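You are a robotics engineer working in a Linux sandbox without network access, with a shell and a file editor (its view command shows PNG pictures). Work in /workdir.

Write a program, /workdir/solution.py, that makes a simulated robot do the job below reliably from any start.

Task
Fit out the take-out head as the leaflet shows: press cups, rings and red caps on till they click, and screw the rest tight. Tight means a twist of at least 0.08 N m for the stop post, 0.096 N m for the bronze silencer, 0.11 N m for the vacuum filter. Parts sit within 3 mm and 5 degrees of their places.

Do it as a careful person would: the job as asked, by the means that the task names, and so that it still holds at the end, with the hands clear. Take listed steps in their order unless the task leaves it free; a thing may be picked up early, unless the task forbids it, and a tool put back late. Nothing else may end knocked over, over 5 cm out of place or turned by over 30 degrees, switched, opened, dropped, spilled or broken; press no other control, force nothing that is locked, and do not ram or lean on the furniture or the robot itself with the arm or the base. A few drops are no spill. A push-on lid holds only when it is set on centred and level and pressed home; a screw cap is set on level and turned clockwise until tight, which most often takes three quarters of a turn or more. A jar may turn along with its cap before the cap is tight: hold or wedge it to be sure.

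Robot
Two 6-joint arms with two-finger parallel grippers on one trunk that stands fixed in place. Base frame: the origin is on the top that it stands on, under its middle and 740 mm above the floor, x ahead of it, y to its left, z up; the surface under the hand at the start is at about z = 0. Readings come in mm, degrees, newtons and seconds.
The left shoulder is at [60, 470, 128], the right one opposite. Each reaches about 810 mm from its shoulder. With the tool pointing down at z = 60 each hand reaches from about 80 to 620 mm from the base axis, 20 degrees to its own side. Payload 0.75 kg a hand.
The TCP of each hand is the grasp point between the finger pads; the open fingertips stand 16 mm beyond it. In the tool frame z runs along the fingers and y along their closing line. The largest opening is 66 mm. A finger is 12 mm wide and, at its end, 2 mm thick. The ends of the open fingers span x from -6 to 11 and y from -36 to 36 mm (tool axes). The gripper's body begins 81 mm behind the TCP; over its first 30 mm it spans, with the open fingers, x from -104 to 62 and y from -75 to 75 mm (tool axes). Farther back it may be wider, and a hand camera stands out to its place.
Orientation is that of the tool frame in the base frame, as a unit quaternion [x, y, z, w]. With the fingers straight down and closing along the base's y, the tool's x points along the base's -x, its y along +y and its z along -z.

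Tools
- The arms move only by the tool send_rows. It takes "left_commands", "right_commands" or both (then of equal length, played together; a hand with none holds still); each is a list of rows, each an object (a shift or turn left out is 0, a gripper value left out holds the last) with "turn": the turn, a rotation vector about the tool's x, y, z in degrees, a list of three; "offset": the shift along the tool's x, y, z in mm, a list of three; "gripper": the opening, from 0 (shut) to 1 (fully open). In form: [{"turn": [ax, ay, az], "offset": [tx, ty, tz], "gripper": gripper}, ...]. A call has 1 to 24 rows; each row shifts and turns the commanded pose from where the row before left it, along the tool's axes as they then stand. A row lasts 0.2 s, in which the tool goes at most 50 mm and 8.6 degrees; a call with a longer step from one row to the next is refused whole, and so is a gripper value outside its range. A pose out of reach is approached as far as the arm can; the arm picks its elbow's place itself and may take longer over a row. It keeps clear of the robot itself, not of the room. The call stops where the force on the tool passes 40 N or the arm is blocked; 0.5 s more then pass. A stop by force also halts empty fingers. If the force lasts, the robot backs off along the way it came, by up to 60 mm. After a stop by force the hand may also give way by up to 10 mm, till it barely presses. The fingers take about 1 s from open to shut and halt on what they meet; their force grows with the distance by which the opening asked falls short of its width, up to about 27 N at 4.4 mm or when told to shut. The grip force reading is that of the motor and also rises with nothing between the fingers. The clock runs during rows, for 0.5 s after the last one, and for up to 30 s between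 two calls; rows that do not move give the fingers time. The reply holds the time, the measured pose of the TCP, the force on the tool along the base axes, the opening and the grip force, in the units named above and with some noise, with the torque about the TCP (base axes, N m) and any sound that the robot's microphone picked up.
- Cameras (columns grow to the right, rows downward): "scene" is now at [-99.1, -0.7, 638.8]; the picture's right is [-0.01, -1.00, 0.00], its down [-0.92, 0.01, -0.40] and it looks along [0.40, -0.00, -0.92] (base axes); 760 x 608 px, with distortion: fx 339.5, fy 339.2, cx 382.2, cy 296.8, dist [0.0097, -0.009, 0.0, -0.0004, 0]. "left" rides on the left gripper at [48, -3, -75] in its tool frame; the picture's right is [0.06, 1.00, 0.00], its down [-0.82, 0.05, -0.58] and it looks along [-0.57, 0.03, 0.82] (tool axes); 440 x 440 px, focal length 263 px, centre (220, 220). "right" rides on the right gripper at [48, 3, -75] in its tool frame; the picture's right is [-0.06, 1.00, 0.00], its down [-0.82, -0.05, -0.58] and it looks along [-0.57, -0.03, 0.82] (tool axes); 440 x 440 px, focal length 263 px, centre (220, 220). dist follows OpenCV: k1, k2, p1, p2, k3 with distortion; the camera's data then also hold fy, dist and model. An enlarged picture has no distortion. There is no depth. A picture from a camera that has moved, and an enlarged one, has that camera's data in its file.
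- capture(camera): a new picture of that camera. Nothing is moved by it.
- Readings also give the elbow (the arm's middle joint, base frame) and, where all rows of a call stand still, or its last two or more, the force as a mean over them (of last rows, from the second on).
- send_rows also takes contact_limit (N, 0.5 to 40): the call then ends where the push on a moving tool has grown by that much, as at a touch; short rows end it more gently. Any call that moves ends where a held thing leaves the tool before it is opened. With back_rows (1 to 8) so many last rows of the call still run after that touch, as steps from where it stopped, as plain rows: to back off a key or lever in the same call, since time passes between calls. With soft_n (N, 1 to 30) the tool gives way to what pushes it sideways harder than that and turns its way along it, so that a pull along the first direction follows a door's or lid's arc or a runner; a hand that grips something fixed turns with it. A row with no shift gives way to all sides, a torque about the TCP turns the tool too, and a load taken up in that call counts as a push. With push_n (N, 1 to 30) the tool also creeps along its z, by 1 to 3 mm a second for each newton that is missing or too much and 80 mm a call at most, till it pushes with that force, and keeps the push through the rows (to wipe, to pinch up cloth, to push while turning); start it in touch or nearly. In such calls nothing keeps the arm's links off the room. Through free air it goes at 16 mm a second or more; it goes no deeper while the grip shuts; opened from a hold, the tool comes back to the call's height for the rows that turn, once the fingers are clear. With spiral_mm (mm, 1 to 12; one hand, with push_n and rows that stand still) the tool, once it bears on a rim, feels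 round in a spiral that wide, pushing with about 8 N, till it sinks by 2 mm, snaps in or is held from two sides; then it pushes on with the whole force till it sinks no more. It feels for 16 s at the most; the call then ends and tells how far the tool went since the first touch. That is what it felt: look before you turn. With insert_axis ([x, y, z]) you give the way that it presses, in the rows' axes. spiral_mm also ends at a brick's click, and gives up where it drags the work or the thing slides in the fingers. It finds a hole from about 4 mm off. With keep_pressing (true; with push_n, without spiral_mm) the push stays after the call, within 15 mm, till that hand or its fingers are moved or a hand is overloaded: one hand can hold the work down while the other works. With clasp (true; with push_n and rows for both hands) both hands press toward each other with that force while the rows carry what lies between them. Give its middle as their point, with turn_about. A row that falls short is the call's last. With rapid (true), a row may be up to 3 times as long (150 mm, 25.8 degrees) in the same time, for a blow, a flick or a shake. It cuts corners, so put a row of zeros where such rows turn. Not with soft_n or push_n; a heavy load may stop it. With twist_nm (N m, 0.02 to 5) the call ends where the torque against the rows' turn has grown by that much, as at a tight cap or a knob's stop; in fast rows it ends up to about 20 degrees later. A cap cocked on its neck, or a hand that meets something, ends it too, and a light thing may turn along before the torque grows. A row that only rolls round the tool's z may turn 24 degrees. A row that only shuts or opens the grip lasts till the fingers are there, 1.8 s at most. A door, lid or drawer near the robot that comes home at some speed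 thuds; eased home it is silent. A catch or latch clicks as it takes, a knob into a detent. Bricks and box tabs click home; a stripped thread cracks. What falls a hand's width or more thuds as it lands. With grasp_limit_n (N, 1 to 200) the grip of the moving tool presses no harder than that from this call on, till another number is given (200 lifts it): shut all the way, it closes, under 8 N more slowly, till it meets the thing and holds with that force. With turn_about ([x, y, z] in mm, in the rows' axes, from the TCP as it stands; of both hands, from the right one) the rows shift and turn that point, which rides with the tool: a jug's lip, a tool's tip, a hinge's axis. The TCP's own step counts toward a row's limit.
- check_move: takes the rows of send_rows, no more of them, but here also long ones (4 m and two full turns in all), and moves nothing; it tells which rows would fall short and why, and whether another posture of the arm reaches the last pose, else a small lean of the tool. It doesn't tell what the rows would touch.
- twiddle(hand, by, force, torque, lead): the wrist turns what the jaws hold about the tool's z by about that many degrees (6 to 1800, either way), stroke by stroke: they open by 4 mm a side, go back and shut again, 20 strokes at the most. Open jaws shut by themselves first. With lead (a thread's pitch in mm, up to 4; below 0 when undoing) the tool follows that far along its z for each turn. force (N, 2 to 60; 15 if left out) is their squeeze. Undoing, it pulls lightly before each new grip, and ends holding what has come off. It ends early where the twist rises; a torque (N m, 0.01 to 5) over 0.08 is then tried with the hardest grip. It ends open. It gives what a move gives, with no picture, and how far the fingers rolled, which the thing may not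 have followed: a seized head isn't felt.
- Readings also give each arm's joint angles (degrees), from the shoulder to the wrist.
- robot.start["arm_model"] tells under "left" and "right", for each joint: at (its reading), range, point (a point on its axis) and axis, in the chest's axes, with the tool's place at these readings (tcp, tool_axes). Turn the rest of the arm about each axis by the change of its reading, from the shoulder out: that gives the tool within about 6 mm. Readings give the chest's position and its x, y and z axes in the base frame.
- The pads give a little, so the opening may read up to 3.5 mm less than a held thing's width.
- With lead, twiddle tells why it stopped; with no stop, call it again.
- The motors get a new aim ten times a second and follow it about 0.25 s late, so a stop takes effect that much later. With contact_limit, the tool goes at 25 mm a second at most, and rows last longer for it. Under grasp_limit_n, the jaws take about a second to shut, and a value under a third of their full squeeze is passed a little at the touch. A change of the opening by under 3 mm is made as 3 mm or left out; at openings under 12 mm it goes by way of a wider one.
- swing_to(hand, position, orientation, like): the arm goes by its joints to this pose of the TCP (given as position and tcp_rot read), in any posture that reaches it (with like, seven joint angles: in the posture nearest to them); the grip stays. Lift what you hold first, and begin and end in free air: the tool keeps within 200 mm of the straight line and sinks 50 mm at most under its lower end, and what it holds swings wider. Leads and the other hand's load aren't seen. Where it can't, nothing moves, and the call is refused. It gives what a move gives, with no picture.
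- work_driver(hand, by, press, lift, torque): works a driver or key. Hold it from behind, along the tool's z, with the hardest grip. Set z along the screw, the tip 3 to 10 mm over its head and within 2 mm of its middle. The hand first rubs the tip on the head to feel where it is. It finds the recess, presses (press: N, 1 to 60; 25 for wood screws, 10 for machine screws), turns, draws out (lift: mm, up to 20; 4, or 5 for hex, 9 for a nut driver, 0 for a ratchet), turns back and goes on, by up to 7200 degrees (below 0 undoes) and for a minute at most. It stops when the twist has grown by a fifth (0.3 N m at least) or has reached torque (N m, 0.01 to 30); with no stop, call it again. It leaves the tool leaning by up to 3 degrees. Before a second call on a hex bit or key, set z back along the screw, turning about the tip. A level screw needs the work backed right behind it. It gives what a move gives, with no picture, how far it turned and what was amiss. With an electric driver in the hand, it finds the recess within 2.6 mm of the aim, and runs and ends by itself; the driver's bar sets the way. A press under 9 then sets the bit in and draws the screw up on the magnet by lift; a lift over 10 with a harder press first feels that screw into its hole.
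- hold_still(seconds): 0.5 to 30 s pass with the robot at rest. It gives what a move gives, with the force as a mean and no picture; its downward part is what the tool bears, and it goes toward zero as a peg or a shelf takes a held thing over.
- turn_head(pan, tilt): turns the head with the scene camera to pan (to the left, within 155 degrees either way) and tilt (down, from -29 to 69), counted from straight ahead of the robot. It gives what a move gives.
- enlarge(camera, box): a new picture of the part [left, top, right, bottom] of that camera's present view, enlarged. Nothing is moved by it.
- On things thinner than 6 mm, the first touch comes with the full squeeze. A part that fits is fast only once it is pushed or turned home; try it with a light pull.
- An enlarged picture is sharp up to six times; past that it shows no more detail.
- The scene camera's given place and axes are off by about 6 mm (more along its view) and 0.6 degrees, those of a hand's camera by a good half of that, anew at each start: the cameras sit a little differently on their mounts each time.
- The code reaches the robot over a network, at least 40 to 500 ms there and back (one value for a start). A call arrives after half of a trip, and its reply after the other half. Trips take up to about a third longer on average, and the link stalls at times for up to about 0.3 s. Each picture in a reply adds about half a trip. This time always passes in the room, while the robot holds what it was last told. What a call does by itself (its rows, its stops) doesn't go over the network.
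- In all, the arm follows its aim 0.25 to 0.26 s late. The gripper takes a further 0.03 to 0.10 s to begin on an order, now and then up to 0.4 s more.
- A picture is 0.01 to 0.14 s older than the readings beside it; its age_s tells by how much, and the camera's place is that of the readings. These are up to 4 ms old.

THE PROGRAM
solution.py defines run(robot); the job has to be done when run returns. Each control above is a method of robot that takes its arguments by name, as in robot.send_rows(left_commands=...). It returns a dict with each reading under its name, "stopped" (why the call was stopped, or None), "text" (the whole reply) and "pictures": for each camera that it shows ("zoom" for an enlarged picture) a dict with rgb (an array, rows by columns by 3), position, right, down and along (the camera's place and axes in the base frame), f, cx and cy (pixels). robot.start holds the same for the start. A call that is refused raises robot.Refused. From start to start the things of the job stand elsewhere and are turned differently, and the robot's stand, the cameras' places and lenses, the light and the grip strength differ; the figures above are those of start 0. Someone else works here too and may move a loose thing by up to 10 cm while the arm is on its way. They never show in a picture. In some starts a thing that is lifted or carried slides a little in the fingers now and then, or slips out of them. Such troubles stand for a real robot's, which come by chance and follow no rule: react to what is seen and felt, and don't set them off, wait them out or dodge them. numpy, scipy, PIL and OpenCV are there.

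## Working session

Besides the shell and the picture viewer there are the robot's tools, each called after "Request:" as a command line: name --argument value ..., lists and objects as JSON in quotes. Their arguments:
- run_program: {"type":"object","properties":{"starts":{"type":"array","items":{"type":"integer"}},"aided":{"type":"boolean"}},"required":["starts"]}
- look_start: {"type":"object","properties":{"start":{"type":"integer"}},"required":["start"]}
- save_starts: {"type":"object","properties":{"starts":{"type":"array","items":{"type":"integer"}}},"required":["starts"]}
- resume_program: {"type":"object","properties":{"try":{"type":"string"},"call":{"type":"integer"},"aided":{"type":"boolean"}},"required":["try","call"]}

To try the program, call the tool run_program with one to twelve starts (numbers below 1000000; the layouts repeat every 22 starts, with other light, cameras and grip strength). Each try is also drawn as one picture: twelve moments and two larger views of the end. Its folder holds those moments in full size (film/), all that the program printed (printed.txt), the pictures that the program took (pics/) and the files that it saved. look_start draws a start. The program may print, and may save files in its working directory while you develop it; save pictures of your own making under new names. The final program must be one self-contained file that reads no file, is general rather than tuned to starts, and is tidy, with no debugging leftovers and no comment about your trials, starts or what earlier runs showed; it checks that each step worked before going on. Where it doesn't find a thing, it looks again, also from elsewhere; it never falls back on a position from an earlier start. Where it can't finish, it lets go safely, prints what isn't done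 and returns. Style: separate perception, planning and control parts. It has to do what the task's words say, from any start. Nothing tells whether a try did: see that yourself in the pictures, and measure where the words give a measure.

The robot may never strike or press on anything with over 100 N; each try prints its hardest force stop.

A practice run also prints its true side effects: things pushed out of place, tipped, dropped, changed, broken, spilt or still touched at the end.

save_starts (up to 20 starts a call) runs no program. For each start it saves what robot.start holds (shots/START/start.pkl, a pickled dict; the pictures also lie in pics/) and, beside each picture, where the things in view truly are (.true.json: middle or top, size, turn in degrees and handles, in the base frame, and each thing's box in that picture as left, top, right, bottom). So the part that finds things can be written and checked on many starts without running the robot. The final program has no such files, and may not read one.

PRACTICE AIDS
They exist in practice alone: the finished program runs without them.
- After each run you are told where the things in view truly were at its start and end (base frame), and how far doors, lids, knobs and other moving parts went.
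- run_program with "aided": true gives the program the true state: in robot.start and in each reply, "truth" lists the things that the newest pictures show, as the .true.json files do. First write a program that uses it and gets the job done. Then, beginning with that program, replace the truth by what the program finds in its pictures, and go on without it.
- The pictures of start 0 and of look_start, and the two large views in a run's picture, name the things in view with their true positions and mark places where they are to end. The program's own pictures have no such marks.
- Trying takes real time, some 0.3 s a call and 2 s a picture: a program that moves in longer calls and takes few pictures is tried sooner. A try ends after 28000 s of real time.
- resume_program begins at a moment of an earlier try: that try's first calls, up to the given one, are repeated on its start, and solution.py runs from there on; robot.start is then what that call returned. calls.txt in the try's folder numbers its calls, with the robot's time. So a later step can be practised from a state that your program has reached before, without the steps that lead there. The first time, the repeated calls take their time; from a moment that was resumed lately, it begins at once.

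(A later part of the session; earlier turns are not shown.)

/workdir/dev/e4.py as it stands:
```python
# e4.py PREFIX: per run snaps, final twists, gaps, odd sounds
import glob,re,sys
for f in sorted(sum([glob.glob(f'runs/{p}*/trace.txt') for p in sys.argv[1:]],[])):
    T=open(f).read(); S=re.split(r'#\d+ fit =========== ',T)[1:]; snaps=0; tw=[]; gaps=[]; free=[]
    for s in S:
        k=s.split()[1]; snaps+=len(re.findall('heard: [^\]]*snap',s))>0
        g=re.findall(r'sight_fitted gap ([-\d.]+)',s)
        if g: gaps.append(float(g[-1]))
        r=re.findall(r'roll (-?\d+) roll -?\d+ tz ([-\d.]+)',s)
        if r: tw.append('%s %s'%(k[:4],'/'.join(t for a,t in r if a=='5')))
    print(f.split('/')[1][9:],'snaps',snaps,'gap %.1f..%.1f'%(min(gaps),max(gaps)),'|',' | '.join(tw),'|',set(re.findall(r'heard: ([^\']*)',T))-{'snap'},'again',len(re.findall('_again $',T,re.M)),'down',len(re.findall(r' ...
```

Request:
run_program --starts '[221,223,224,225,229,230,233,234,236,240,222,227]'

```text
start 221: the program ran to its end; ended at 1475 s after 787 calls; force stops 0; side effects: none; picture: runs/032_start221/film.png
truly, at the start (base frame, mm): take-out head plate middle [197.0, -23.0, 25.0], turned -93.0 degrees; suction cup middle [324.0, 345.0, 13.0], turned -105.0 degrees; centring ring middle [118.0, -306.0, 18.0], turned -89.0 degrees; suction cup middle [167.0, 322.0, 13.0], turned -97.0 degrees; centring ring middle [174.0, -323.0, 18.0], turned -94.0 degrees; suction cup middle [146.0, 223.0, 13.0], turned -99.0 degrees; centring ring middle [246.0, -222.0, 18.0], turned -65.0 degrees; suction cup middle [226.0, 176.0, 13.0], turned -72.0 degrees; centring ring middle [257.0, -339.0, 18.0], turned -67.0 degrees; blanking cap middle [219.0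, 260.0, 10.0], turned -122.0 degrees; stop post middle [85.0, 252.0, 21.0], turned -81.0 degrees; blanking cap middle [101.0, 213.0, 10.0], turned -69.0 degrees; stop post middle [38.0, 131.0, 21.0], turned -66.0 degrees; bronze silencer middle [101.0, -171.0, 19.0], turned -89.0 degrees; vacuum filter middle [308.0, 180.0, 20.0], turned -68.0 degrees; leaflet middle [447.0, -179.0, 133.0], turned -85.0 degrees
truly, at the end (base frame, mm): take-out head plate middle [202.0, -25.0, 25.0], turned -93.0 degrees; suction cup middle [180.0, 79.0, 52.0], turned -154.0 degrees; centring ring middle [172.0, -57.0, 50.0], turned -38.0 degrees; suction cup middle [176.0, 11.0, 52.0], turned -120.0 degrees; centring ring middle [176.0, 11.0, 50.0], turned -69.0 degrees; suction cup middle [172.0, -57.0, 52.0], turned -154.0 degrees; centring ring middle [167.0, -125.0, 50.0], turned -44.0 degrees; suction cup middle [167.0, -125.0, 52.0], turned 44.0 degrees; centring ring middle [180.0, 79.0, 50.0], turned -5.0 degrees; blanking cap middle [239.0, -5.0, 42.0], turned -129.0 degrees; stop post middle [245.0, 97.0, 53.0], turned 97.0 degrees; blanking cap middle [236.0, -49.0, 42.0], turned 64.0 degrees; stop post middle [230.0, -151.0, 53.0], turned -166.0 degrees; bronze silencer middle [233.0, -99.0, 51.0], turned 59.0 degrees; vacuum filter middle [242.0, 43.0, 52.0], turned 64.0 degrees; leaflet middle [447.0, -179.0, 133.0], turned -85.0 degrees
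The bronze silencer took a twist of 0.30 N m; 0.096 are needed.
The vacuum filter took a twist of 0.47 N m; 0.11 are needed.
The stop post took a twist of 0.32 N m; 0.08 are needed.
The stop post took a twist of 0.29 N m; 0.08 are needed.
The take-out head is fitted out.
cpu 52 s

start 223: the program ran to its end; ended at 1484 s after 835 calls; force stops 0; side effects: none; picture: runs/032_start223/film.png
truly, at the start (base frame, mm): take-out head plate middle [180.0, -80.0, 25.0], turned -66.0 degrees; suction cup middle [233.0, 369.0, 13.0], turned -61.0 degrees; centring ring middle [152.0, -288.0, 18.0], turned -87.0 degrees; suction cup middle [316.0, 278.0, 13.0], turned -110.0 degrees; centring ring middle [67.0, -341.0, 18.0], turned -92.0 degrees; suction cup middle [265.0, 267.0, 13.0], turned -120.0 degrees; centring ring middle [220.0, -276.0, 18.0], turned -64.0 degrees; suction cup middle [246.0, 161.0, 13.0], turned -119.0 degrees; centring ring middle [282.0, -377.0, 18.0], turned -123.0 degrees; blanking cap middle [322.0, 190.0, 10.0], turned -72.0 degrees; stop post middle [146.0, 213.0, 21.0], turned -63.0 degrees; blanking cap middle [117.0, 161.0, 10.0], turned -91.0 degrees; stop post middle [1.0, 120.0, 21.0], turned -107.0 degrees; bronze silencer middle [71.0, -268.0, 19.0], turned -98.0 degrees; vacuum filter middle [45.0, 164.0, 20.0], turned -87.0 degrees; insulating tape middle [580.0, -570.0, 10.0], turned -90.0 degrees
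truly, at the end (base frame, mm): take-out head plate middle [189.0, -71.0, 25.0], turned -47.0 degrees; suction cup middle [99.0, -16.0, 52.0], turned -96.0 degrees; centring ring middle [192.0, -115.0, 50.0], turned -56.0 degrees; suction cup middle [146.0, -65.0, 52.0], turned -138.0 degrees; centring ring middle [146.0, -65.0, 50.0], turned -75.0 degrees; suction cup middle [192.0, -115.0, 52.0], turned -168.0 degrees; centring ring middle [239.0, -164.0, 51.0], turned -29.0 degrees; suction cup middle [239.0, -164.0, 52.0], turned -156.0 degrees; centring ring middle [99.0, -16.0, 50.0], turned -11.0 degrees; blanking cap middle [200.0, -30.0, 42.0], turned -48.0 degrees; stop post middle [301.0, -136.0, 53.0], turned 46.0 degrees; blanking cap middle [231.0, -62.0, 42.0], turned -57.0 degrees; stop post middle [130.0, 44.0, 53.0], turned 6.0 degrees; bronze silencer middle [265.0, -98.0, 51.0], turned 47.0 degrees; vacuum filter middle [167.0, 5.0, 52.0], turned 77.0 degrees; insulating tape middle [580.0, -570.0, 10.0], turned -90.0 degrees
The bronze silencer took a twist of -0.06 N m; 0.096 are needed.
Setback: the bronze silencer is not home
The bronze silencer took a twist of 0.14 N m; 0.096 are needed.
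The vacuum filter took a twist of 0.49 N m; 0.11 are needed.
The stop post took a twist of 0.26 N m; 0.08 are needed.
The stop post took a twist of 0.32 N m; 0.08 are needed.
The take-out head is fitted out.
cpu 65 s

start 224: the program ran to its end; ended at 1382 s after 837 calls; force stops 0; side effects: none; picture: runs/032_start224/film.png
truly, at the start (base frame, mm): take-out head plate middle [169.0, -45.0, 25.0], turned -80.0 degrees; suction cup middle [275.0, 348.0, 13.0], turned -86.0 degrees; centring ring middle [190.0, -264.0, 18.0], turned -92.0 degrees; suction cup middle [245.0, 308.0, 13.0], turned -98.0 degrees; centring ring middle [80.0, -342.0, 18.0], turned -58.0 degrees; suction cup middle [240.0, 228.0, 13.0], turned -104.0 degrees; centring ring middle [284.0, -277.0, 18.0], turned -78.0 degrees; suction cup middle [166.0, 136.0, 13.0], turned -91.0 degrees; centring ring middle [170.0, -373.0, 18.0], turned -90.0 degrees; blanking cap middle [81.0, 194.0, 10.0], turned -116.0 degrees; stop post middle [22.0, 202.0, 21.0], turned -113.0 degrees; blanking cap middle [176.0, 216.0, 10.0], turned -99.0 degrees; stop post middle [125.0, 168.0, 21.0], turned -106.0 degrees; bronze silencer middle [106.0, -255.0, 19.0], turned -50.0 degrees; vacuum filter middle [166.0, 284.0, 20.0], turned -53.0 degrees; leaflet middle [409.0, 73.0, 133.0], turned -96.0 degrees
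truly, at the end (base frame, mm): take-out head plate middle [171.0, -46.0, 25.0], turned -81.0 degrees; suction cup middle [127.0, 51.0, 52.0], turned -53.0 degrees; centring ring middle [160.0, -151.0, 50.0], turned -78.0 degrees; suction cup middle [138.0, -16.0, 52.0], turned -94.0 degrees; centring ring middle [138.0, -16.0, 50.0], turned -57.0 degrees; suction cup middle [149.0, -84.0, 52.0], turned 55.0 degrees; centring ring middle [149.0, -84.0, 50.0], turned -38.0 degrees; suction cup middle [160.0, -151.0, 52.0], turned -119.0 degrees; centring ring middle [127.0, 51.0, 50.0], turned -53.0 degrees; blanking cap middle [203.0, -18.0, 42.0], turned -152.0 degrees; stop post middle [187.0, 83.0, 53.0], turned 64.0 degrees; blanking cap middle [210.0, -61.0, 42.0], turned 65.0 degrees; stop post middle [227.0, -162.0, 53.0], turned -163.0 degrees; bronze silencer middle [218.0, -111.0, 51.0], turned 87.0 degrees; vacuum filter middle [195.0, 29.0, 52.0], turned 83.0 degrees; insulating tape middle [580.0, -570.0, 10.0], turned -90.0 degrees
Setback: the suction cup is not where it was
The bronze silencer took a twist of 0.33 N m; 0.096 are needed.
The vacuum filter took a twist of 0.32 N m; 0.11 are needed.
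The stop post took a twist of 0.24 N m; 0.08 are needed.
The stop post took a twist of 0.28 N m; 0.08 are needed.
The take-out head is fitted out.
cpu 68 s

start 225: the program ran to its end; ended at 1116 s after 709 calls; force stops 0; side effects: none; picture: runs/032_start225/film.png
truly, at the start (base frame, mm): take-out head plate middle [191.0, -12.0, 25.0], turned -115.0 degrees; suction cup middle [334.0, 361.0, 13.0], turned -120.0 degrees; centring ring middle [115.0, -256.0, 18.0], turned -106.0 degrees; suction cup middle [205.0, 334.0, 13.0], turned -70.0 degrees; centring ring middle [183.0, -259.0, 18.0], turned -93.0 degrees; suction cup middle [252.0, 278.0, 13.0], turned -76.0 degrees; centring ring middle [302.0, -226.0, 18.0], turned -82.0 degrees; suction cup middle [263.0, 185.0, 13.0], turned -108.0 degrees; centring ring middle [149.0, -363.0, 18.0], turned -87.0 degrees; blanking cap middle [138.0, 182.0, 10.0], turned -96.0 degrees; stop post middle [11.0, 231.0, 21.0], turned -99.0 degrees; blanking cap middle [141.0, 218.0, 10.0], turned -123.0 degrees; stop post middle [79.0, 198.0, 21.0], turned -72.0 degrees; bronze silencer middle [48.0, -142.0, 19.0], turned -109.0 degrees; vacuum filter middle [59.0, 248.0, 20.0], turned -75.0 degrees; leaflet middle [436.0, 90.0, 133.0], turned -95.0 degrees
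truly, at the end (base frame, mm): take-out head plate middle [195.0, -14.0, 25.0], turned -115.0 degrees; suction cup middle [213.0, 90.0, 52.0], turned 165.0 degrees; centring ring middle [126.0, -95.0, 50.0], turned -70.0 degrees; suction cup middle [184.0, 28.0, 52.0], turned -105.0 degrees; centring ring middle [155.0, -33.0, 50.0], turned -74.0 degrees; suction cup middle [155.0, -33.0, 52.0], turned -112.0 degrees; centring ring middle [184.0, 28.0, 50.0], turned -30.0 degrees; suction cup middle [126.0, -95.0, 52.0], turned 26.0 degrees; centring ring middle [213.0, 90.0, 50.0], turned -23.0 degrees; blanking cap middle [218.0, -50.0, 42.0], turned -95.0 degrees; stop post middle [280.0, 83.0, 53.0], turned 93.0 degrees; blanking cap middle [237.0, -10.0, 42.0], turned -120.0 degrees; stop post middle [175.0, -142.0, 53.0], turned -95.0 degrees; bronze silencer middle [197.0, -95.0, 51.0], turned 34.0 degrees; vacuum filter middle [257.0, 34.0, 52.0], turned 130.0 degrees; insulating tape middle [580.0, -520.0, 10.0], turned -90.0 degrees
The bronze silencer took a twist of 0.13 N m; 0.096 are needed.
The vacuum filter took a twist of 0.40 N m; 0.11 are needed.
The stop post took a twist of 0.26 N m; 0.08 are needed.
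The stop post took a twist of 0.29 N m; 0.08 are needed.
The take-out head is fitted out.
cpu 56 s

start 229: the program ran to its end; ended at 1481 s after 831 calls; force stops 0; side effects: none; picture: runs/032_start229/film.png
truly, at the start (base frame, mm): take-out head plate middle [148.0, -97.0, 25.0], turned -80.0 degrees; suction cup middle [186.0, 351.0, 13.0], turned -104.0 degrees; centring ring middle [179.0, -302.0, 18.0], turned -85.0 degrees; suction cup middle [324.0, 252.0, 13.0], turned -56.0 degrees; centring ring middle [144.0, -365.0, 18.0], turned -104.0 degrees; suction cup middle [250.0, 231.0, 13.0], turned -78.0 degrees; centring ring middle [253.0, -293.0, 18.0], turned -85.0 degrees; suction cup middle [234.0, 108.0, 13.0], turned -80.0 degrees; centring ring middle [280.0, -366.0, 18.0], turned -85.0 degrees; blanking cap middle [234.0, 194.0, 10.0], turned -75.0 degrees; stop post middle [154.0, 100.0, 21.0], turned -82.0 degrees; blanking cap middle [69.0, 77.0, 10.0], turned -56.0 degrees; stop post middle [132.0, 184.0, 21.0], turned -82.0 degrees; bronze silencer middle [-7.0, -267.0, 19.0], turned -110.0 degrees; vacuum filter middle [151.0, 290.0, 20.0], turned -113.0 degrees; leaflet middle [453.0, -67.0, 133.0], turned -70.0 degrees
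truly, at the end (base frame, mm): take-out head plate middle [152.0, -96.0, 25.0], turned -80.0 degrees; suction cup middle [119.0, -67.0, 52.0], turned -110.0 degrees; centring ring middle [141.0, -201.0, 50.0], turned -64.0 degrees; suction cup middle [107.0, 0.0, 52.0], turned -33.0 degrees; centring ring middle [130.0, -134.0, 50.0], turned -77.0 degrees; suction cup middle [130.0, -134.0, 52.0], turned -48.0 degrees; centring ring middle [107.0, 0.0, 50.0], turned -44.0 degrees; suction cup middle [141.0, -201.0, 52.0], turned -74.0 degrees; centring ring middle [119.0, -67.0, 50.0], turned -58.0 degrees; blanking cap middle [184.0, -68.0, 42.0], turned -78.0 degrees; stop post middle [208.0, -212.0, 53.0], turned 67.0 degrees; blanking cap middle [191.0, -111.0, 42.0], turned -60.0 degrees; stop post middle [166.0, 32.0, 53.0], turned 64.0 degrees; bronze silencer middle [199.0, -161.0, 51.0], turned -2.0 degrees; vacuum filter middle [176.0, -21.0, 52.0], turned 20.0 degrees; insulating tape middle [580.0, -570.0, 10.0], turned -90.0 degrees
Setback: the suction cup is not where it was
The bronze silencer took a twist of 0.27 N m; 0.096 are needed.
The vacuum filter took a twist of 0.39 N m; 0.11 are needed.
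The stop post took a twist of 0.38 N m; 0.08 are needed.
The stop post took a twist of 0.29 N m; 0.08 are needed.
The take-out head is fitted out.
cpu 60 s

start 230: the program ran to its end; ended at 1120 s after 723 calls; force stops 0; side effects: none; picture: runs/032_start230/film.png
truly, at the start (base frame, mm): take-out head plate middle [183.0, -47.0, 25.0], turned -60.0 degrees; suction cup middle [189.0, 312.0, 13.0], turned -67.0 degrees; centring ring middle [158.0, -259.0, 18.0], turned -85.0 degrees; suction cup middle [182.0, 261.0, 13.0], turned -98.0 degrees; centring ring middle [49.0, -274.0, 18.0], turned -95.0 degrees; suction cup middle [289.0, 257.0, 13.0], turned -76.0 degrees; centring ring middle [295.0, -273.0, 18.0], turned -84.0 degrees; suction cup middle [281.0, 170.0, 13.0], turned -55.0 degrees; centring ring middle [223.0, -245.0, 18.0], turned -107.0 degrees; blanking cap middle [233.0, 137.0, 10.0], turned -76.0 degrees; stop post middle [15.0, 184.0, 21.0], turned -77.0 degrees; blanking cap middle [117.0, 211.0, 10.0], turned -119.0 degrees; stop post middle [1.0, 104.0, 21.0], turned -115.0 degrees; bronze silencer middle [124.0, -328.0, 19.0], turned -126.0 degrees; vacuum filter middle [83.0, 310.0, 20.0], turned -107.0 degrees; leaflet middle [471.0, -75.0, 133.0], turned -88.0 degrees
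truly, at the end (base frame, mm): take-out head plate middle [185.0, -47.0, 25.0], turned -62.0 degrees; suction cup middle [112.0, 30.0, 52.0], turned -101.0 degrees; centring ring middle [176.0, -90.0, 50.0], turned -62.0 degrees; suction cup middle [176.0, -90.0, 52.0], turned -95.0 degrees; centring ring middle [144.0, -30.0, 50.0], turned -108.0 degrees; suction cup middle [144.0, -30.0, 52.0], turned -116.0 degrees; centring ring middle [112.0, 30.0, 50.0], turned -41.0 degrees; suction cup middle [208.0, -150.0, 52.0], turned -65.0 degrees; centring ring middle [208.0, -150.0, 50.0], turned -99.0 degrees; blanking cap middle [227.0, -49.0, 42.0], turned -72.0 degrees; stop post middle [158.0, 80.0, 53.0], turned 95.0 degrees; blanking cap middle [206.0, -10.0, 42.0], turned -117.0 degrees; stop post middle [275.0, -139.0, 53.0], turned -142.0 degrees; bronze silencer middle [251.0, -93.0, 51.0], turned 20.0 degrees; vacuum filter middle [184.0, 32.0, 52.0], turned 42.0 degrees; insulating tape middle [580.0, -570.0, 10.0], turned -90.0 degrees
The bronze silencer took a twist of 0.27 N m; 0.096 are needed.
The vacuum filter took a twist of 0.42 N m; 0.11 are needed.
The stop post took a twist of 0.23 N m; 0.08 are needed.
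The stop post took a twist of 0.24 N m; 0.08 are needed.
The take-out head is fitted out.
cpu 57 s

start 233: the program ran to its end; ended at 1436 s after 803 calls; force stops 0; side effects: none; picture: runs/032_start233/film.png
truly, at the start (base frame, mm): take-out head plate middle [165.0, -40.0, 25.0], turned -96.0 degrees; suction cup middle [199.0, 381.0, 13.0], turned -100.0 degrees; centring ring middle [143.0, -242.0, 18.0], turned -118.0 degrees; suction cup middle [390.0, 266.0, 13.0], turned -65.0 degrees; centring ring middle [175.0, -306.0, 18.0], turned -99.0 degrees; suction cup middle [269.0, 209.0, 13.0], turned -62.0 degrees; centring ring middle [256.0, -243.0, 18.0], turned -92.0 degrees; suction cup middle [265.0, 81.0, 13.0], turned -91.0 degrees; centring ring middle [302.0, -310.0, 18.0], turned -72.0 degrees; blanking cap middle [226.0, 147.0, 10.0], turned -83.0 degrees; stop post middle [162.0, 271.0, 21.0], turned -68.0 degrees; blanking cap middle [181.0, 144.0, 10.0], turned -89.0 degrees; stop post middle [120.0, 212.0, 21.0], turned -75.0 degrees; bronze silencer middle [-31.0, -213.0, 19.0], turned -68.0 degrees; vacuum filter middle [113.0, 302.0, 20.0], turned -51.0 degrees; leaflet middle [461.0, -3.0, 133.0], turned -109.0 degrees
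truly, at the end (base frame, mm): take-out head plate middle [167.0, -38.0, 25.0], turned -96.0 degrees; suction cup middle [150.0, 66.0, 52.0], turned -145.0 degrees; centring ring middle [128.0, -137.0, 50.0], turned -113.0 degrees; suction cup middle [143.0, -2.0, 52.0], turned -142.0 degrees; centring ring middle [143.0, -2.0, 50.0], turned -74.0 degrees; suction cup middle [135.0, -69.0, 52.0], turned 42.0 degrees; centring ring middle [135.0, -69.0, 50.0], turned -77.0 degrees; suction cup middle [128.0, -137.0, 52.0], turned -23.0 degrees; centring ring middle [150.0, 66.0, 50.0], turned -65.0 degrees; blanking cap middle [200.0, -64.0, 42.0], turned -22.0 degrees; stop post middle [216.0, 81.0, 53.0], turned 76.0 degrees; blanking cap middle [205.0, -21.0, 42.0], turned -78.0 degrees; stop post middle [189.0, -166.0, 53.0], turned 77.0 degrees; bronze silencer middle [195.0, -114.0, 51.0], turned 42.0 degrees; vacuum filter middle [210.0, 27.0, 52.0], turned 99.0 degrees; insulating tape middle [580.0, -570.0, 10.0], turned -90.0 degrees
The bronze silencer took a twist of 0.11 N m; 0.096 are needed.
The vacuum filter took a twist of 0.33 N m; 0.11 are needed.
The stop post took a twist of 0.22 N m; 0.08 are needed.
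The stop post took a twist of 0.24 N m; 0.08 are needed.
The take-out head is fitted out.
cpu 51 s

start 234: the program ran to its end; ended at 1187 s after 777 calls; force stops 0; side effects: none; picture: runs/032_start234/film.png
truly, at the start (base frame, mm): take-out head plate middle [163.0, 9.0, 25.0], turned -92.0 degrees; suction cup middle [277.0, 400.0, 13.0], turned -85.0 degrees; centring ring middle [149.0, -188.0, 18.0], turned -85.0 degrees; suction cup middle [329.0, 327.0, 13.0], turned -114.0 degrees; centring ring middle [106.0, -332.0, 18.0], turned -102.0 degrees; suction cup middle [279.0, 309.0, 13.0], turned -79.0 degrees; centring ring middle [212.0, -177.0, 18.0], turned -88.0 degrees; suction cup middle [274.0, 146.0, 13.0], turned -103.0 degrees; centring ring middle [291.0, -257.0, 18.0], turned -112.0 degrees; blanking cap middle [66.0, 240.0, 10.0], turned -115.0 degrees; stop post middle [21.0, 177.0, 21.0], turned -59.0 degrees; blanking cap middle [64.0, 139.0, 10.0], turned -59.0 degrees; stop post middle [107.0, 253.0, 21.0], turned -84.0 degrees; bronze silencer middle [53.0, -199.0, 19.0], turned -87.0 degrees; vacuum filter middle [169.0, 374.0, 20.0], turned -89.0 degrees; insulating tape middle [580.0, -520.0, 10.0], turned -90.0 degrees
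truly, at the end (base frame, mm): take-out head plate middle [167.0, 10.0, 25.0], turned -92.0 degrees; suction cup middle [142.0, 112.0, 52.0], turned -145.0 degrees; centring ring middle [136.0, -92.0, 50.0], turned -49.0 degrees; suction cup middle [140.0, 44.0, 52.0], turned -90.0 degrees; centring ring middle [142.0, 112.0, 50.0], turned 111.0 degrees; suction cup middle [138.0, -24.0, 52.0], turned -168.0 degrees; centring ring middle [138.0, -24.0, 50.0], turned -70.0 degrees; suction cup middle [136.0, -92.0, 52.0], turned -6.0 degrees; centring ring middle [140.0, 44.0, 50.0], turned -73.0 degrees; blanking cap middle [203.0, 31.0, 42.0], turned -54.0 degrees; stop post middle [199.0, -115.0, 53.0], turned -149.0 degrees; blanking cap middle [202.0, -13.0, 42.0], turned -60.0 degrees; stop post middle [206.0, 133.0, 53.0], turned 76.0 degrees; bronze silencer middle [201.0, -63.0, 51.0], turned 43.0 degrees; vacuum filter middle [205.0, 79.0, 52.0], turned -132.0 degrees; insulating tape middle [580.0, -520.0, 10.0], turned -90.0 degrees
The bronze silencer took a twist of 0.28 N m; 0.096 are needed.
The vacuum filter took a twist of 0.38 N m; 0.11 are needed.
The stop post took a twist of 0.23 N m; 0.08 are needed.
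The stop post took a twist of 0.32 N m; 0.08 are needed.
The take-out head is fitted out.
cpu 48 s

start 236: the program ran to its end; ended at 1048 s after 710 calls; force stops 0; side effects: none; picture: runs/032_start236/film.png
truly, at the start (base frame, mm): take-out head plate middle [123.0, -40.0, 25.0], turned -89.0 degrees; suction cup middle [211.0, 356.0, 13.0], turned -113.0 degrees; centring ring middle [270.0, -229.0, 18.0], turned -88.0 degrees; suction cup middle [130.0, 223.0, 13.0], turned -72.0 degrees; centring ring middle [127.0, -260.0, 18.0], turned -128.0 degrees; suction cup middle [294.0, 97.0, 13.0], turned -73.0 degrees; centring ring middle [181.0, -350.0, 18.0], turned -71.0 degrees; suction cup middle [128.0, 173.0, 13.0], turned -94.0 degrees; centring ring middle [341.0, -339.0, 18.0], turned -79.0 degrees; blanking cap middle [57.0, 255.0, 10.0], turned -82.0 degrees; stop post middle [219.0, 115.0, 21.0], turned -60.0 degrees; blanking cap middle [61.0, 185.0, 10.0], turned -70.0 degrees; stop post middle [14.0, 155.0, 21.0], turned -120.0 degrees; bronze silencer middle [42.0, -254.0, 19.0], turned -105.0 degrees; vacuum filter middle [180.0, 283.0, 20.0], turned -106.0 degrees; leaflet middle [433.0, 28.0, 133.0], turned -86.0 degrees
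truly, at the end (base frame, mm): take-out head plate middle [128.0, -40.0, 25.0], turned -90.0 degrees; suction cup middle [100.0, 62.0, 52.0], turned -164.0 degrees; centring ring middle [100.0, -74.0, 50.0], turned -54.0 degrees; suction cup middle [100.0, -6.0, 52.0], turned -88.0 degrees; centring ring middle [99.0, -142.0, 50.0], turned -117.0 degrees; suction cup middle [99.0, -142.0, 52.0], turned 24.0 degrees; centring ring middle [100.0, -6.0, 50.0], turned -30.0 degrees; suction cup middle [100.0, -74.0, 52.0], turned -67.0 degrees; centring ring middle [100.0, 62.0, 50.0], turned -21.0 degrees; blanking cap middle [164.0, -18.0, 42.0], turned -89.0 degrees; stop post middle [163.0, -164.0, 53.0], turned 137.0 degrees; blanking cap middle [164.0, -62.0, 42.0], turned -41.0 degrees; stop post middle [165.0, 84.0, 53.0], turned 52.0 degrees; bronze silencer middle [164.0, -112.0, 51.0], turned 25.0 degrees; vacuum filter middle [164.0, 30.0, 52.0], turned 20.0 degrees; insulating tape middle [580.0, -570.0, 10.0], turned -90.0 degrees
The bronze silencer took a twist of 0.30 N m; 0.096 are needed.
The vacuum filter took a twist of 0.42 N m; 0.11 are needed.
The stop post took a twist of 0.30 N m; 0.08 are needed.
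The stop post took a twist of 0.24 N m; 0.08 are needed.
The take-out head is fitted out.
cpu 56 s

start 240: the program ran to its end; ended at 1185 s after 730 calls; force stops 0; side effects: none; picture: runs/032_start240/film.png
truly, at the start (base frame, mm): take-out head plate middle [162.0, -11.0, 25.0], turned -75.0 degrees; suction cup middle [235.0, 374.0, 13.0], turned -68.0 degrees; centring ring middle [120.0, -218.0, 18.0], turned -71.0 degrees; suction cup middle [300.0, 311.0, 13.0], turned -58.0 degrees; centring ring middle [98.0, -329.0, 18.0], turned -84.0 degrees; suction cup middle [141.0, 277.0, 13.0], turned -116.0 degrees; centring ring middle [256.0, -207.0, 18.0], turned -84.0 degrees; suction cup middle [262.0, 203.0, 13.0], turned -88.0 degrees; centring ring middle [238.0, -313.0, 18.0], turned -56.0 degrees; blanking cap middle [219.0, 239.0, 10.0], turned -125.0 degrees; stop post middle [30.0, 104.0, 21.0], turned -84.0 degrees; blanking cap middle [159.0, 208.0, 10.0], turned -68.0 degrees; stop post middle [99.0, 170.0, 21.0], turned -123.0 degrees; bronze silencer middle [193.0, -227.0, 19.0], turned -75.0 degrees; vacuum filter middle [76.0, 253.0, 20.0], turned -112.0 degrees; leaflet middle [392.0, 66.0, 133.0], turned -91.0 degrees
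truly, at the end (base frame, mm): take-out head plate middle [166.0, -9.0, 25.0], turned -75.0 degrees; suction cup middle [112.0, 82.0, 52.0], turned -120.0 degrees; centring ring middle [166.0, -115.0, 50.0], turned -72.0 degrees; suction cup middle [130.0, 16.0, 52.0], turned -61.0 degrees; centring ring middle [130.0, 16.0, 50.0], turned -74.0 degrees; suction cup middle [148.0, -50.0, 52.0], turned -129.0 degrees; centring ring middle [148.0, -50.0, 50.0], turned -73.0 degrees; suction cup middle [166.0, -115.0, 52.0], turned 175.0 degrees; centring ring middle [112.0, 82.0, 50.0], turned 138.0 degrees; blanking cap middle [195.0, 21.0, 42.0], turned -144.0 degrees; stop post middle [234.0, -119.0, 53.0], turned -149.0 degrees; blanking cap middle [207.0, -21.0, 42.0], turned -71.0 degrees; stop post middle [168.0, 120.0, 53.0], turned 38.0 degrees; bronze silencer middle [220.0, -69.0, 51.0], turned 83.0 degrees; vacuum filter middle [182.0, 68.0, 52.0], turned 51.0 degrees; insulating tape middle [580.0, -570.0, 10.0], turned -90.0 degrees
The bronze silencer took a twist of 0.16 N m; 0.096 are needed.
The vacuum filter took a twist of 0.39 N m; 0.11 are needed.
The stop post took a twist of 0.24 N m; 0.08 are needed.
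The stop post took a twist of 0.29 N m; 0.08 are needed.
The take-out head is fitted out.
cpu 50 s

start 222: the program ran to its end; ended at 1341 s after 774 calls; force stops 0; side effects: none; picture: runs/032_start222/film.png
truly, at the start (base frame, mm): take-out head plate middle [171.0, 8.0, 25.0], turned -78.0 degrees; suction cup middle [202.0, 422.0, 13.0], turned -80.0 degrees; centring ring middle [126.0, -229.0, 18.0], turned -57.0 degrees; suction cup middle [210.0, 319.0, 13.0], turned -64.0 degrees; centring ring middle [51.0, -339.0, 18.0], turned -58.0 degrees; suction cup middle [220.0, 266.0, 13.0], turned -90.0 degrees; centring ring middle [249.0, -194.0, 18.0], turned -116.0 degrees; suction cup middle [300.0, 90.0, 13.0], turned -115.0 degrees; centring ring middle [244.0, -270.0, 18.0], turned -102.0 degrees; blanking cap middle [135.0, 289.0, 10.0], turned -109.0 degrees; stop post middle [70.0, 197.0, 21.0], turned -116.0 degrees; blanking cap middle [230.0, 187.0, 10.0], turned -123.0 degrees; stop post middle [101.0, 246.0, 21.0], turned -97.0 degrees; bronze silencer middle [62.0, -264.0, 19.0], turned -96.0 degrees; vacuum filter middle [75.0, 319.0, 20.0], turned -96.0 degrees; insulating tape middle [580.0, -520.0, 10.0], turned -90.0 degrees
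truly, at the end (base frame, mm): take-out head plate middle [174.0, 10.0, 25.0], turned -77.0 degrees; suction cup middle [125.0, 103.0, 52.0], turned -142.0 degrees; centring ring middle [154.0, -30.0, 50.0], turned -54.0 degrees; suction cup middle [140.0, 37.0, 52.0], turned -98.0 degrees; centring ring middle [125.0, 103.0, 50.0], turned -91.0 degrees; suction cup middle [154.0, -30.0, 52.0], turned -106.0 degrees; centring ring middle [169.0, -96.0, 50.0], turned -94.0 degrees; suction cup middle [169.0, -96.0, 52.0], turned -108.0 degrees; centring ring middle [140.0, 37.0, 50.0], turned -68.0 degrees; blanking cap middle [205.0, 39.0, 42.0], turned -84.0 degrees; stop post middle [237.0, -104.0, 53.0], turned 60.0 degrees; blanking cap middle [214.0, -4.0, 42.0], turned -137.0 degrees; stop post middle [182.0, 139.0, 53.0], turned 63.0 degrees; bronze silencer middle [225.0, -53.0, 51.0], turned 32.0 degrees; vacuum filter middle [194.0, 86.0, 52.0], turned 67.0 degrees; insulating tape middle [580.0, -520.0, 10.0], turned -90.0 degrees
Setback: the suction cup is not where it was
The bronze silencer took a twist of 0.27 N m; 0.096 are needed.
The vacuum filter took a twist of 0.48 N m; 0.11 are needed.
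The stop post took a twist of 0.24 N m; 0.08 are needed.
The stop post took a twist of 0.27 N m; 0.08 are needed.
The take-out head is fitted out.
cpu 64 s

start 227: the program ran to its end; ended at 1131 s after 731 calls; force stops 0; side effects: none; picture: runs/032_start227/film.png
truly, at the start (base frame, mm): take-out head plate middle [179.0, 25.0, 25.0], turned -107.0 degrees; suction cup middle [254.0, 430.0, 13.0], turned -72.0 degrees; centring ring middle [168.0, -178.0, 18.0], turned -91.0 degrees; suction cup middle [357.0, 302.0, 13.0], turned -118.0 degrees; centring ring middle [114.0, -292.0, 18.0], turned -117.0 degrees; suction cup middle [390.0, 223.0, 13.0], turned -57.0 degrees; centring ring middle [241.0, -183.0, 18.0], turned -96.0 degrees; suction cup middle [267.0, 258.0, 13.0], turned -87.0 degrees; centring ring middle [249.0, -301.0, 18.0], turned -103.0 degrees; blanking cap middle [278.0, 216.0, 10.0], turned -119.0 degrees; stop post middle [205.0, 226.0, 21.0], turned -117.0 degrees; blanking cap middle [54.0, 176.0, 10.0], turned -93.0 degrees; stop post middle [88.0, 263.0, 21.0], turned -119.0 degrees; bronze silencer middle [74.0, -199.0, 19.0], turned -56.0 degrees; vacuum filter middle [59.0, 325.0, 20.0], turned -68.0 degrees; leaflet middle [449.0, -55.0, 133.0], turned -106.0 degrees
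truly, at the end (base frame, mm): take-out head plate middle [184.0, 23.0, 25.0], turned -108.0 degrees; suction cup middle [188.0, 128.0, 52.0], turned -130.0 degrees; centring ring middle [126.0, -66.0, 50.0], turned -65.0 degrees; suction cup middle [167.0, 63.0, 52.0], turned -166.0 degrees; centring ring middle [167.0, 63.0, 50.0], turned 163.0 degrees; suction cup middle [146.0, -1.0, 52.0], turned -132.0 degrees; centring ring middle [146.0, -1.0, 50.0], turned -75.0 degrees; suction cup middle [126.0, -66.0, 52.0], turned -124.0 degrees; centring ring middle [188.0, 128.0, 50.0], turned -162.0 degrees; blanking cap middle [211.0, -9.0, 42.0], turned -160.0 degrees; stop post middle [180.0, -107.0, 53.0], turned 34.0 degrees; blanking cap middle [225.0, 33.0, 42.0], turned -74.0 degrees; stop post middle [256.0, 130.0, 53.0], turned 54.0 degrees; bronze silencer middle [196.0, -57.0, 51.0], turned 78.0 degrees; vacuum filter middle [239.0, 78.0, 52.0], turned -44.0 degrees; insulating tape middle [580.0, -470.0, 10.0], turned -90.0 degrees
The bronze silencer took a twist of 0.32 N m; 0.096 are needed.
The vacuum filter took a twist of 0.34 N m; 0.11 are needed.
The stop post took a twist of 0.22 N m; 0.08 are needed.
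The stop post took a twist of 0.23 N m; 0.08 are needed.
The take-out head is fitted out.
cpu 53 s
```

```bash
cd /workdir; python3 dev/e4.py 032; grep -n "fit ====\|sight_plate" runs/032_start223/trace.txt | cut -c1-210 | awk '{print}' | sed -e 's/sup.*plate/plate/' | head -90
```

```text
221 snaps 10 gap -0.9..0.5 | sile 0.23/0.17/0.26/0.28/0.35 | filt 0.11/0.20/0.22/0.51 | post 0.25/0.36 | post 0.14/0.33 | set() again 0 down 4
222 snaps 10 gap -0.5..0.7 | sile 0.24/0.27/0.22/0.16/0.31 | filt 0.13/0.25/0.28/0.21/0.52 | post 0.21/0.28 | post 0.22/0.31 | set() again 0 down 3
223 snaps 10 gap -0.9..0.7 | sile 0.07/-0.01/-0.01/0.01/-0.05/-0.01/0.03/-0.02 | sile 0.22/0.19/0.23/0.25/0.16/0.14/0.19/0.25 | filt 0.27/0.53 | post 0.12/0.14/0.20/0.30 | post 0.16/0.10/0.15/0.21/0.19/0.21/0.23/0.36 | {'pop'} again 1 down 4
224 snaps 10 gap -0.9..0.7 | sile 0.23/0.23/0.37 | filt 0.20/0.26/0.22/0.36 | post 0.13/0.16/0.23/0.29 | post 0.15/0.17/0.23/0.32 | set() again 0 down 6
225 snaps 10 gap -0.9..0.8 | sile 0.16/0.24/0.22/0.23/0.23/0.16/0.21/0.09 | filt 0.22/0.22/0.44 | post 0.16/0.18/0.20/0.18/0.24/0.30 | post 0.17/0.15/0.17/0.22/0.33 | set() again 1 down 3
227 snaps 10 gap -0.4..1.1 | sile 0.36 | filt 0.19/0.23/0.38 | post 0.23/0.22/0.18/0.26 | post 0.27 | set() again 1 down 3
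229 snaps 10 gap -1.2..0.6 | sile 0.27/0.31 | filt 0.18/0.18/0.19/0.32/0.27/0.43 | post 0.11/0.42 | post 0.16/0.15/0.20/0.25/0.25/0.33 | set() again 0 down 5
230 snaps 10 gap -0.3..0.9 | sile 0.20/0.16/0.25/0.31 | filt 0.19/0.47 | post 0.21/0.20/0.27 | post 0.13/0.22/0.29 | set() again 0 down 4
233 snaps 10 gap -0.6..0.6 | sile 0.15/0.17/0.15/0.19/0.23/0.12/0.10/0.17 | filt 0.23/0.21/0.26/0.23/0.37 | post 0.12/0.13/0.26 | post 0.12/0.20/0.24/0.28 | set() again 0 down 5
234 snaps 10 gap -0.6..0.8 | sile 0.22/0.13/0.16/0.28/0.32 | filt 0.19/0.21/0.23/0.42 | post 0.17/0.15/0.16/0.27 | post 0.18/0.22/0.23/0.19/0.36 | set() again 1 down 3
236 snaps 10 gap -0.8..0.7 | sile 0.19/0.26/0.23/0.22/0.29/0.30/0.34 | filt 0.13/0.18/0.23/0.46 | post 0.23/0.19/0.19/0.25/0.24/0.35 | post 0.09/0.19/0.23/0.23/0.29 | set() again 0 down 4
240 snaps 10 gap -0.5..0.6 | sile 0.23/0.30/0.30/0.19/0.24/0.20/0.17/0.19 | filt 0.24/0.29/0.29/0.43 | post 0.28 | post 0.15/0.21/0.25/0.33 | set() again 0 down 3
2:   #5 sight_plate scene True plate [181.97 -79.15  24.45] 
21:   #10 sight_plate left True plate [181.83 -79.6   24.37] [-1.31 -0.53  0.97  3.25 -0.29  0.02]
24:   #15 sight_plate left True plate [181.94 -78.84  24.48] [-1.46 -0.74  1.32  3.48 -0.38  0.01]
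27:   #20 sight_plate left True plate [181.94 -78.94  24.44] [-1.43 -0.81  1.46  3.41 -0.51 -0.02]
30:   #25 sight_plate left True plate [181.42 -81.24  24.49] [-1.31 -0.28  0.6   3.42 -0.16  0.17]
35:   #31 sight_plate right True plate [181.52 -81.23  24.5 ] [ 2.23  1.6  -1.32 -3.86 -1.81  0.69]
38:   #36 sight_plate right True plate [181.11 -81.4   24.46] [ 2.56  1.04 -0.54 -4.07 -2.22  0.95]
41:   #41 sight_plate right True plate [182.7  -81.19  24.66] [ 2.42  0.66 -0.09 -4.13 -2.95  0.81]
44:   #46 sight_plate right True plate [186.91 -81.11  25.25] [ 1.82  0.84 -0.29 -4.15 -3.13 -0.3 ]
46:   #50 sight_plate scene True plate [186.01 -79.8   25.16] 
62:#51 fit =========== suction cup (-28, -102) t=97
94:   #85 sight_plate right True plate [186.39 -80.89  25.35] [ 1.83  0.84 -0.25 -4.15 -3.16 -0.3 ]
109:   #105 sight_plate right True plate [186.99 -80.38  25.24] [ 1.84  0.72 -0.31 -4.18 -3.24 -0.28]
111:#106 fit =========== suction cup (-28, -34) t=196
143:   #146 sight_plate right True plate [186.59 -80.52  25.4 ] [ 1.86  0.85 -0.25 -4.24 -3.23 -0.26]
158:   #166 sight_plate right True plate [186.69 -80.82  25.39] [ 1.86  0.8  -0.28 -4.23 -3.17 -0.26]
160:#167 fit =========== suction cup (-28, 34) t=305
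174:   #184 sight_plate left True plate [186.59 -81.17  25.27] [-1.8  -0.14  0.46  3.39 -0.2   0.42]
187:   #210 sight_plate left True plate [186.52 -81.01  25.23] [-1.83 -0.19  0.46  3.43 -0.17  0.39]
189:#211 fit =========== suction cup (-28, 102) t=382
202:   #229 sight_plate left True plate [186.62 -81.23  25.22] [-1.82 -0.16  0.51  3.43 -0.17  0.4 ]
214:   #250 sight_plate left True plate [186.64 -80.7   25.35] [-1.83 -0.23  0.48  3.45 -0.06  0.38]
216:#251 fit =========== centring ring (-28, -102) t=453
230:   #270 sight_plate right True plate [186.76 -81.57  25.27] [ 1.87  0.83 -0.25 -4.23 -3.17 -0.24]
251:   #294 sight_plate right True plate [186.95 -81.2   25.38] [ 1.89  0.77 -0.26 -4.28 -3.3  -0.22]
253:#295 fit =========== centring ring (-28, -34) t=520
266:   #310 sight_plate right True plate [187.   -80.87  25.36] [ 1.89  0.85 -0.24 -4.31 -3.26 -0.22]
283:   #334 sight_plate right True plate [187.1  -80.8   25.29] [ 1.89  0.8  -0.26 -4.35 -3.27 -0.21]
285:#335 fit =========== centring ring (-28, 34) t=578
298:   #361 sight_plate right True plate [186.78 -80.04  25.31] [ 1.86  0.8  -0.25 -4.29 -3.22 -0.32]
318:   #388 sight_plate right True plate [186.78 -80.87  25.41] [ 1.84  0.69 -0.25 -4.22 -3.15 -0.4 ]
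320:#389 fit =========== centring ring (-28, 102) t=643
333:   #406 sight_plate right True plate [186.47 -80.92  25.31] [ 1.85  0.75 -0.2  -4.19 -3.11 -0.37]
352:   #428 sight_plate right True plate [185.55 -80.95  25.03] [ 1.86  0.76 -0.25 -4.08 -3.19 -0.3 ]
354:#429 fit =========== blanking cap (36, -22) t=704
387:   #465 sight_plate right True plate [185.81 -81.41  25.24] [ 1.86  0.76 -0.24 -4.08 -3.13 -0.3 ]
400:   #491 sight_plate right True plate [186.69 -81.1   25.23] [ 1.85  0.72 -0.29 -4.16 -3.18 -0.33]
402:#492 fit =========== blanking cap (36, 22) t=818
416:   #507 sight_plate left True plate [187.07 -81.77  25.15] [-1.82 -0.02  0.4   3.39 -0.19  0.41]
428:   #526 sight_plate left True plate [187.62 -81.81  25.29] [-1.8  -0.09  0.33  3.3  -0.26  0.42]
430:#527 fit =========== bronze silencer (36, -72) t=879
446:   #548 sight_plate right True plate [186.76 -81.52  25.44] [ 1.79  0.69 -0.17 -4.17 -3.35 -0.35]
472:   #589 sight_plate right True plate [193.61 -72.64  45.22] [ 1.78  0.66 -0.2  -4.09 -3.28 -0.31]
476:   #594 sight_plate scene True plate [192.43 -72.06  45.42] 
481:#595 fit =========== bronze silencer (36, -72) t=1017
486:   #602 sight_plate right True plate [193.52 -72.88  45.55] [ 1.8   0.71 -0.2  -4.15 -3.28 -0.3 ]
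501:   #622 sight_plate right True plate [193.75 -73.85  45.59] [ 1.81  0.65 -0.22 -4.22 -3.22 -0.3 ]
503:#623 fit =========== vacuum filter (36, 70) t=1066
519:   #642 sight_plate left True plate [193.52 -72.55  45.48] [-1.77 -0.01  0.34  3.23 -0.06  0.49]
538:   #669 sight_plate left True plate [194.8  -71.5   44.77] [-1.76 -0.04  0.3   3.26 -0.    0.5 ]
540:#670 fit =========== stop post (36, -124) t=1165
576:   #718 sight_plate right True plate [194.21 -72.53  44.99] [ 1.86  0.81 -0.22 -4.22 -3.26 -0.24]
605:   #763 sight_plate right True plate [195.55 -71.95  44.59] [ 1.86  0.67 -0.33 -4.24 -3.26 -0.25]
607:#764 fit =========== stop post (36, 124) t=1342
621:   #784 sight_plate left True plate [194.82 -71.5   44.53] [-1.76  0.01  0.34  3.24  0.03  0.51]
650:   #833 sight_plate left True plate [196.03 -71.32  44.21] [-1.76 -0.03  0.3   3.24  0.03  0.51]/workdir/dev/e4.py:6: SyntaxWarning: invalid escape sequence '\]'
  k=s.split()[1]; snaps+=len(re.findall('heard: [^\]]*snap',s))>0
```

```bash
cd /workdir; awk '/fit =========== bronze/{p=1} /fit =========== vacuum/{p=0} p' runs/032_start223/trace.txt | cut -c1-220
```

```text
#527 fit =========== bronze silencer (36, -72) t=879
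#527 pick silencer q1.00 [  80.6 -268.9   19.7]
   #527 plan_route n 22 clr 50 to [230.   0. 230.   0.   0.   0.]
   #529 reachable right roll 0 lean 0 place None clr 45.6 cost -11.0 rank 0
   #530 plan_route n 12 clr 80 to [202.  84. 135.   0.   0.   0.]
   #532 settle miss [-0.91 -0.29 -1.89] drift [ 0.29  0.09 -0.21 -0.87 -0.38  0.99]
   #533 sight_around silencer q0.97 [  79.9 -269.6   20.1] moved [-0.71 -0.74  0.4 ] n=4
   #538 settle miss [-0.1   0.39 -0.66] drift [-0.29 -0.04 -0.13 -1.19 -0.45  0.64]
   #539 sight_again silencer q0.97 [  78.9 -269.6   21. ] sup 1.00 len 131 m 204 w 1.00 step [-1.04  0.07  0.88  0.21 -0.01  0.  ]
   #541 settle miss [-0.2  -0.51  0.15] drift [-0.18 -0.14 -0.08 -1.29 -0.36  0.77]
   #542 sight_again silencer q0.97 [  79.1 -269.8   21.1] sup 0.98 len 131 m 209 w 1.00 step [ 0.23 -0.2   0.15  0.14  0.06 -0.  ]
   #544 pick right w 19.5 held [-0.94 -0.   27.83] pivot 1
   #544 plan_stroke (np.int64(150), np.int64(-150))
   #544 plan_route n 18 clr 39 to [389.  61. 135. 150.   0.   0.]
   #546 settle miss [-3.42  1.22  1.1 ] drift [ 0.06 -0.18 -0.25 -0.68  0.08  0.36]
   #548 sight_held True foot [-1.    0.14 28.07] pivot 0.7 sup 0.89 len 88 m 171 w 1.00 step [-0.02  0.01  0.02  0.02  0.01  0.  ]
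   #548 sight_plate right True sup 0.93 len 222 m 308 w 1.00 step [-1.41  0.56  0.51 -0.1   0.36  0.21] plate [186.76 -81.52  25.44] [ 1.79  0.69 -0.17 -4.17 -3.35 -0.35]
   #555 settle miss [-0.02  0.01 -0.6 ] drift [ 0.09 -0.11 -0.36 -0.71 -0.12  0.63]
   #556 sight_held True foot [-1.02  0.12 28.1 ] pivot 0.6 sup 0.91 len 83 m 166 w 1.00 step [ 0.    0.   -0.01  0.01  0.01  0.  ]
   #557 bear {'sink': 2.5} [ 0.46 -0.68  5.81] F [3.0, 4.7, 3.4] w 19.5
   #558 bear {'sink': 2.5} [-0.21 -0.34  3.84] F [0.8, 1.6, 7.4] w 19.5
   #559 bear {'sink': 2.5} [-0.22 -0.34  3.74] F [1.3, 4.1, 13.0] w 19.5
   #560 bear {'sink': 1.0, 'force': 2.0} [-0.23 -0.31  3.78] F [2.2, 4.8, 16.1] w 19.5
   #561 roll 300 roll -149 tz -0.04 z 62.5 w 19.5
   #564 roll -299 roll 149 tz 0.03 z 62.7 w 31.5
   #566 roll 300 roll -149 tz 0.09 z 62.3 w 19.5
   #568 roll -300 roll 149 tz -0.04 z 62.6 w 31.5
   #570 roll 300 roll -149 tz -0.03 z 61.6 w 19.5
   #572 roll -300 roll 149 tz -0.01 z 62.3 w 31.5
      >> #574 ['stopped in row 15 (right hand): the held thing left the tool; the commanded pose is now the measured one']
   #574 roll 300 roll -132 tz -0.02 z 63.5 w 0.0
      >> #576 ['heard: pop', 'stopped in row 13 (right hand): the arm was blocked (hand on something outside); the commanded pose is now the measured one']
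   #576 roll -282 roll 62 tz 0.02 z 66.0 w 30.7
   #578 roll 5 roll 56 tz 0.07 z 66.1 w 0.0
   #579 roll 5 roll 51 tz -0.01 z 66.1 w 0.0
   #580 roll 5 roll 46 tz -0.01 z 66.0 w 0.0
   #581 roll 5 roll 42 tz 0.01 z 65.9 w 0.0
   #582 roll 5 roll 36 tz -0.05 z 66.0 w 0.0
   #583 roll 5 roll 31 tz -0.01 z 65.9 w 0.0
   #584 roll 5 roll 27 tz 0.03 z 65.8 w 0.0
   #585 roll 5 roll 21 tz -0.02 z 65.9 w 0.0
PRINT The bronze silencer took a twist of -0.06 N m; 0.096 are needed.
   #589 sight_plate right True sup 0.95 len 433 m 535 w 1.00 step [-2.22 -2.69 -0.66 -0.14 -0.23  5.89] plate [193.61 -72.64  45.22] [ 1.78  0.66 -0.2  -4.09 -3.28 -0.31]
   #589 sight_fitted gap -0.08 sup 0.95 len 125 m 205 w 1.00 step [ 0.15  0.18 -9.82  0.41 -0.32  0.  ]
PRINT Setback: the bronze silencer is not home
   #590 plan_route n 15 clr 54 to [230.   0. 230.   0.   0.   0.]
   #594 sight_plate scene True sup 0.97 len 855 m 1179 w 1.00 step [-0.02 -0.26  1.17 -0.1   0.31 -0.58] plate [192.43 -72.06  45.42] 
   #594 survey plate [192.43 -72.06  45.42] leaflet [ 350. -110.   -2.]
      filter q1.00 [ 47.5 162.2  20.1]
      post q1.00 [148.2 212.3  20.7]
      post q1.00 [  4.7 117.2  20.7]
#595 fit =========== bronze silencer (36, -72) t=1017
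#595 screw_again 
   #594 plan_stroke (np.int64(150), np.int64(-150))
   #595 plan_route n 31 clr 43 to [428.  61. 135. 150.   0.   0.]
   #600 settle miss [-0.23  0.67 -0.07] drift [-0.5  -0.68 -0.12 -0.13 -0.03  0.66]
   #602 sight_plate right True sup 0.87 len 283 m 457 w 1.00 step [ 0.34 -1.09  0.59  0.14 -0.06  0.09] plate [193.52 -72.88  45.55] [ 1.8   0.71 -0.2  -4.15 -3.28 -0.3 ]
   #602 sight_fitted gap 0.09 sup 0.78 len 99 m 184 w 1.00 step [-0.34  0.   -9.6   0.02  0.73  0.  ]
   #607 settle miss [-0.23 -0.01 -0.73] drift [-0.46 -0.69 -0.04 -0.05 -0.02  0.71]
   #609 bear {'sink': 1.0, 'force': 2.0} [ 0.02  0.33 -1.27] F [-4.7, -4.1, 9.2] w 19.5
      >> #610 ['stopped in row 2 (right hand): the torque grew by the amount asked; the commanded pose is now the measured one']
   #610 roll 300 roll 145 tz -0.13 z 58.0 w 19.5
   #611 roll 5 roll 142 tz 0.22 z 58.0 w 19.5
   #612 roll 5 roll 137 tz 0.19 z 58.0 w 19.5
   #613 roll 5 roll 132 tz 0.23 z 58.0 w 19.5
   #614 roll 5 roll 127 tz 0.25 z 58.0 w 19.2
   #615 roll 5 roll 122 tz 0.16 z 58.1 w 19.5
   #616 roll 5 roll 117 tz 0.14 z 57.9 w 19.5
   #617 roll 5 roll 112 tz 0.19 z 57.9 w 19.5
   #618 roll 5 roll 108 tz 0.25 z 58.2 w 19.5
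PRINT The bronze silencer took a twist of 0.14 N m; 0.096 are needed.
   #622 sight_plate right True sup 0.95 len 549 m 686 w 1.00 step [-0.45 -0.38 -0.54  0.14 -0.04  0.  ] plate [193.75 -73.85  45.59] [ 1.81  0.65 -0.22 -4.22 -3.22 -0.3 ]
   #622 sight_fitted gap -0.28 sup 0.80 len 102 m 175 w 1.00 step [ 0.12  0.02 -9.86 -0.01 -0.06 -0.  ]
```

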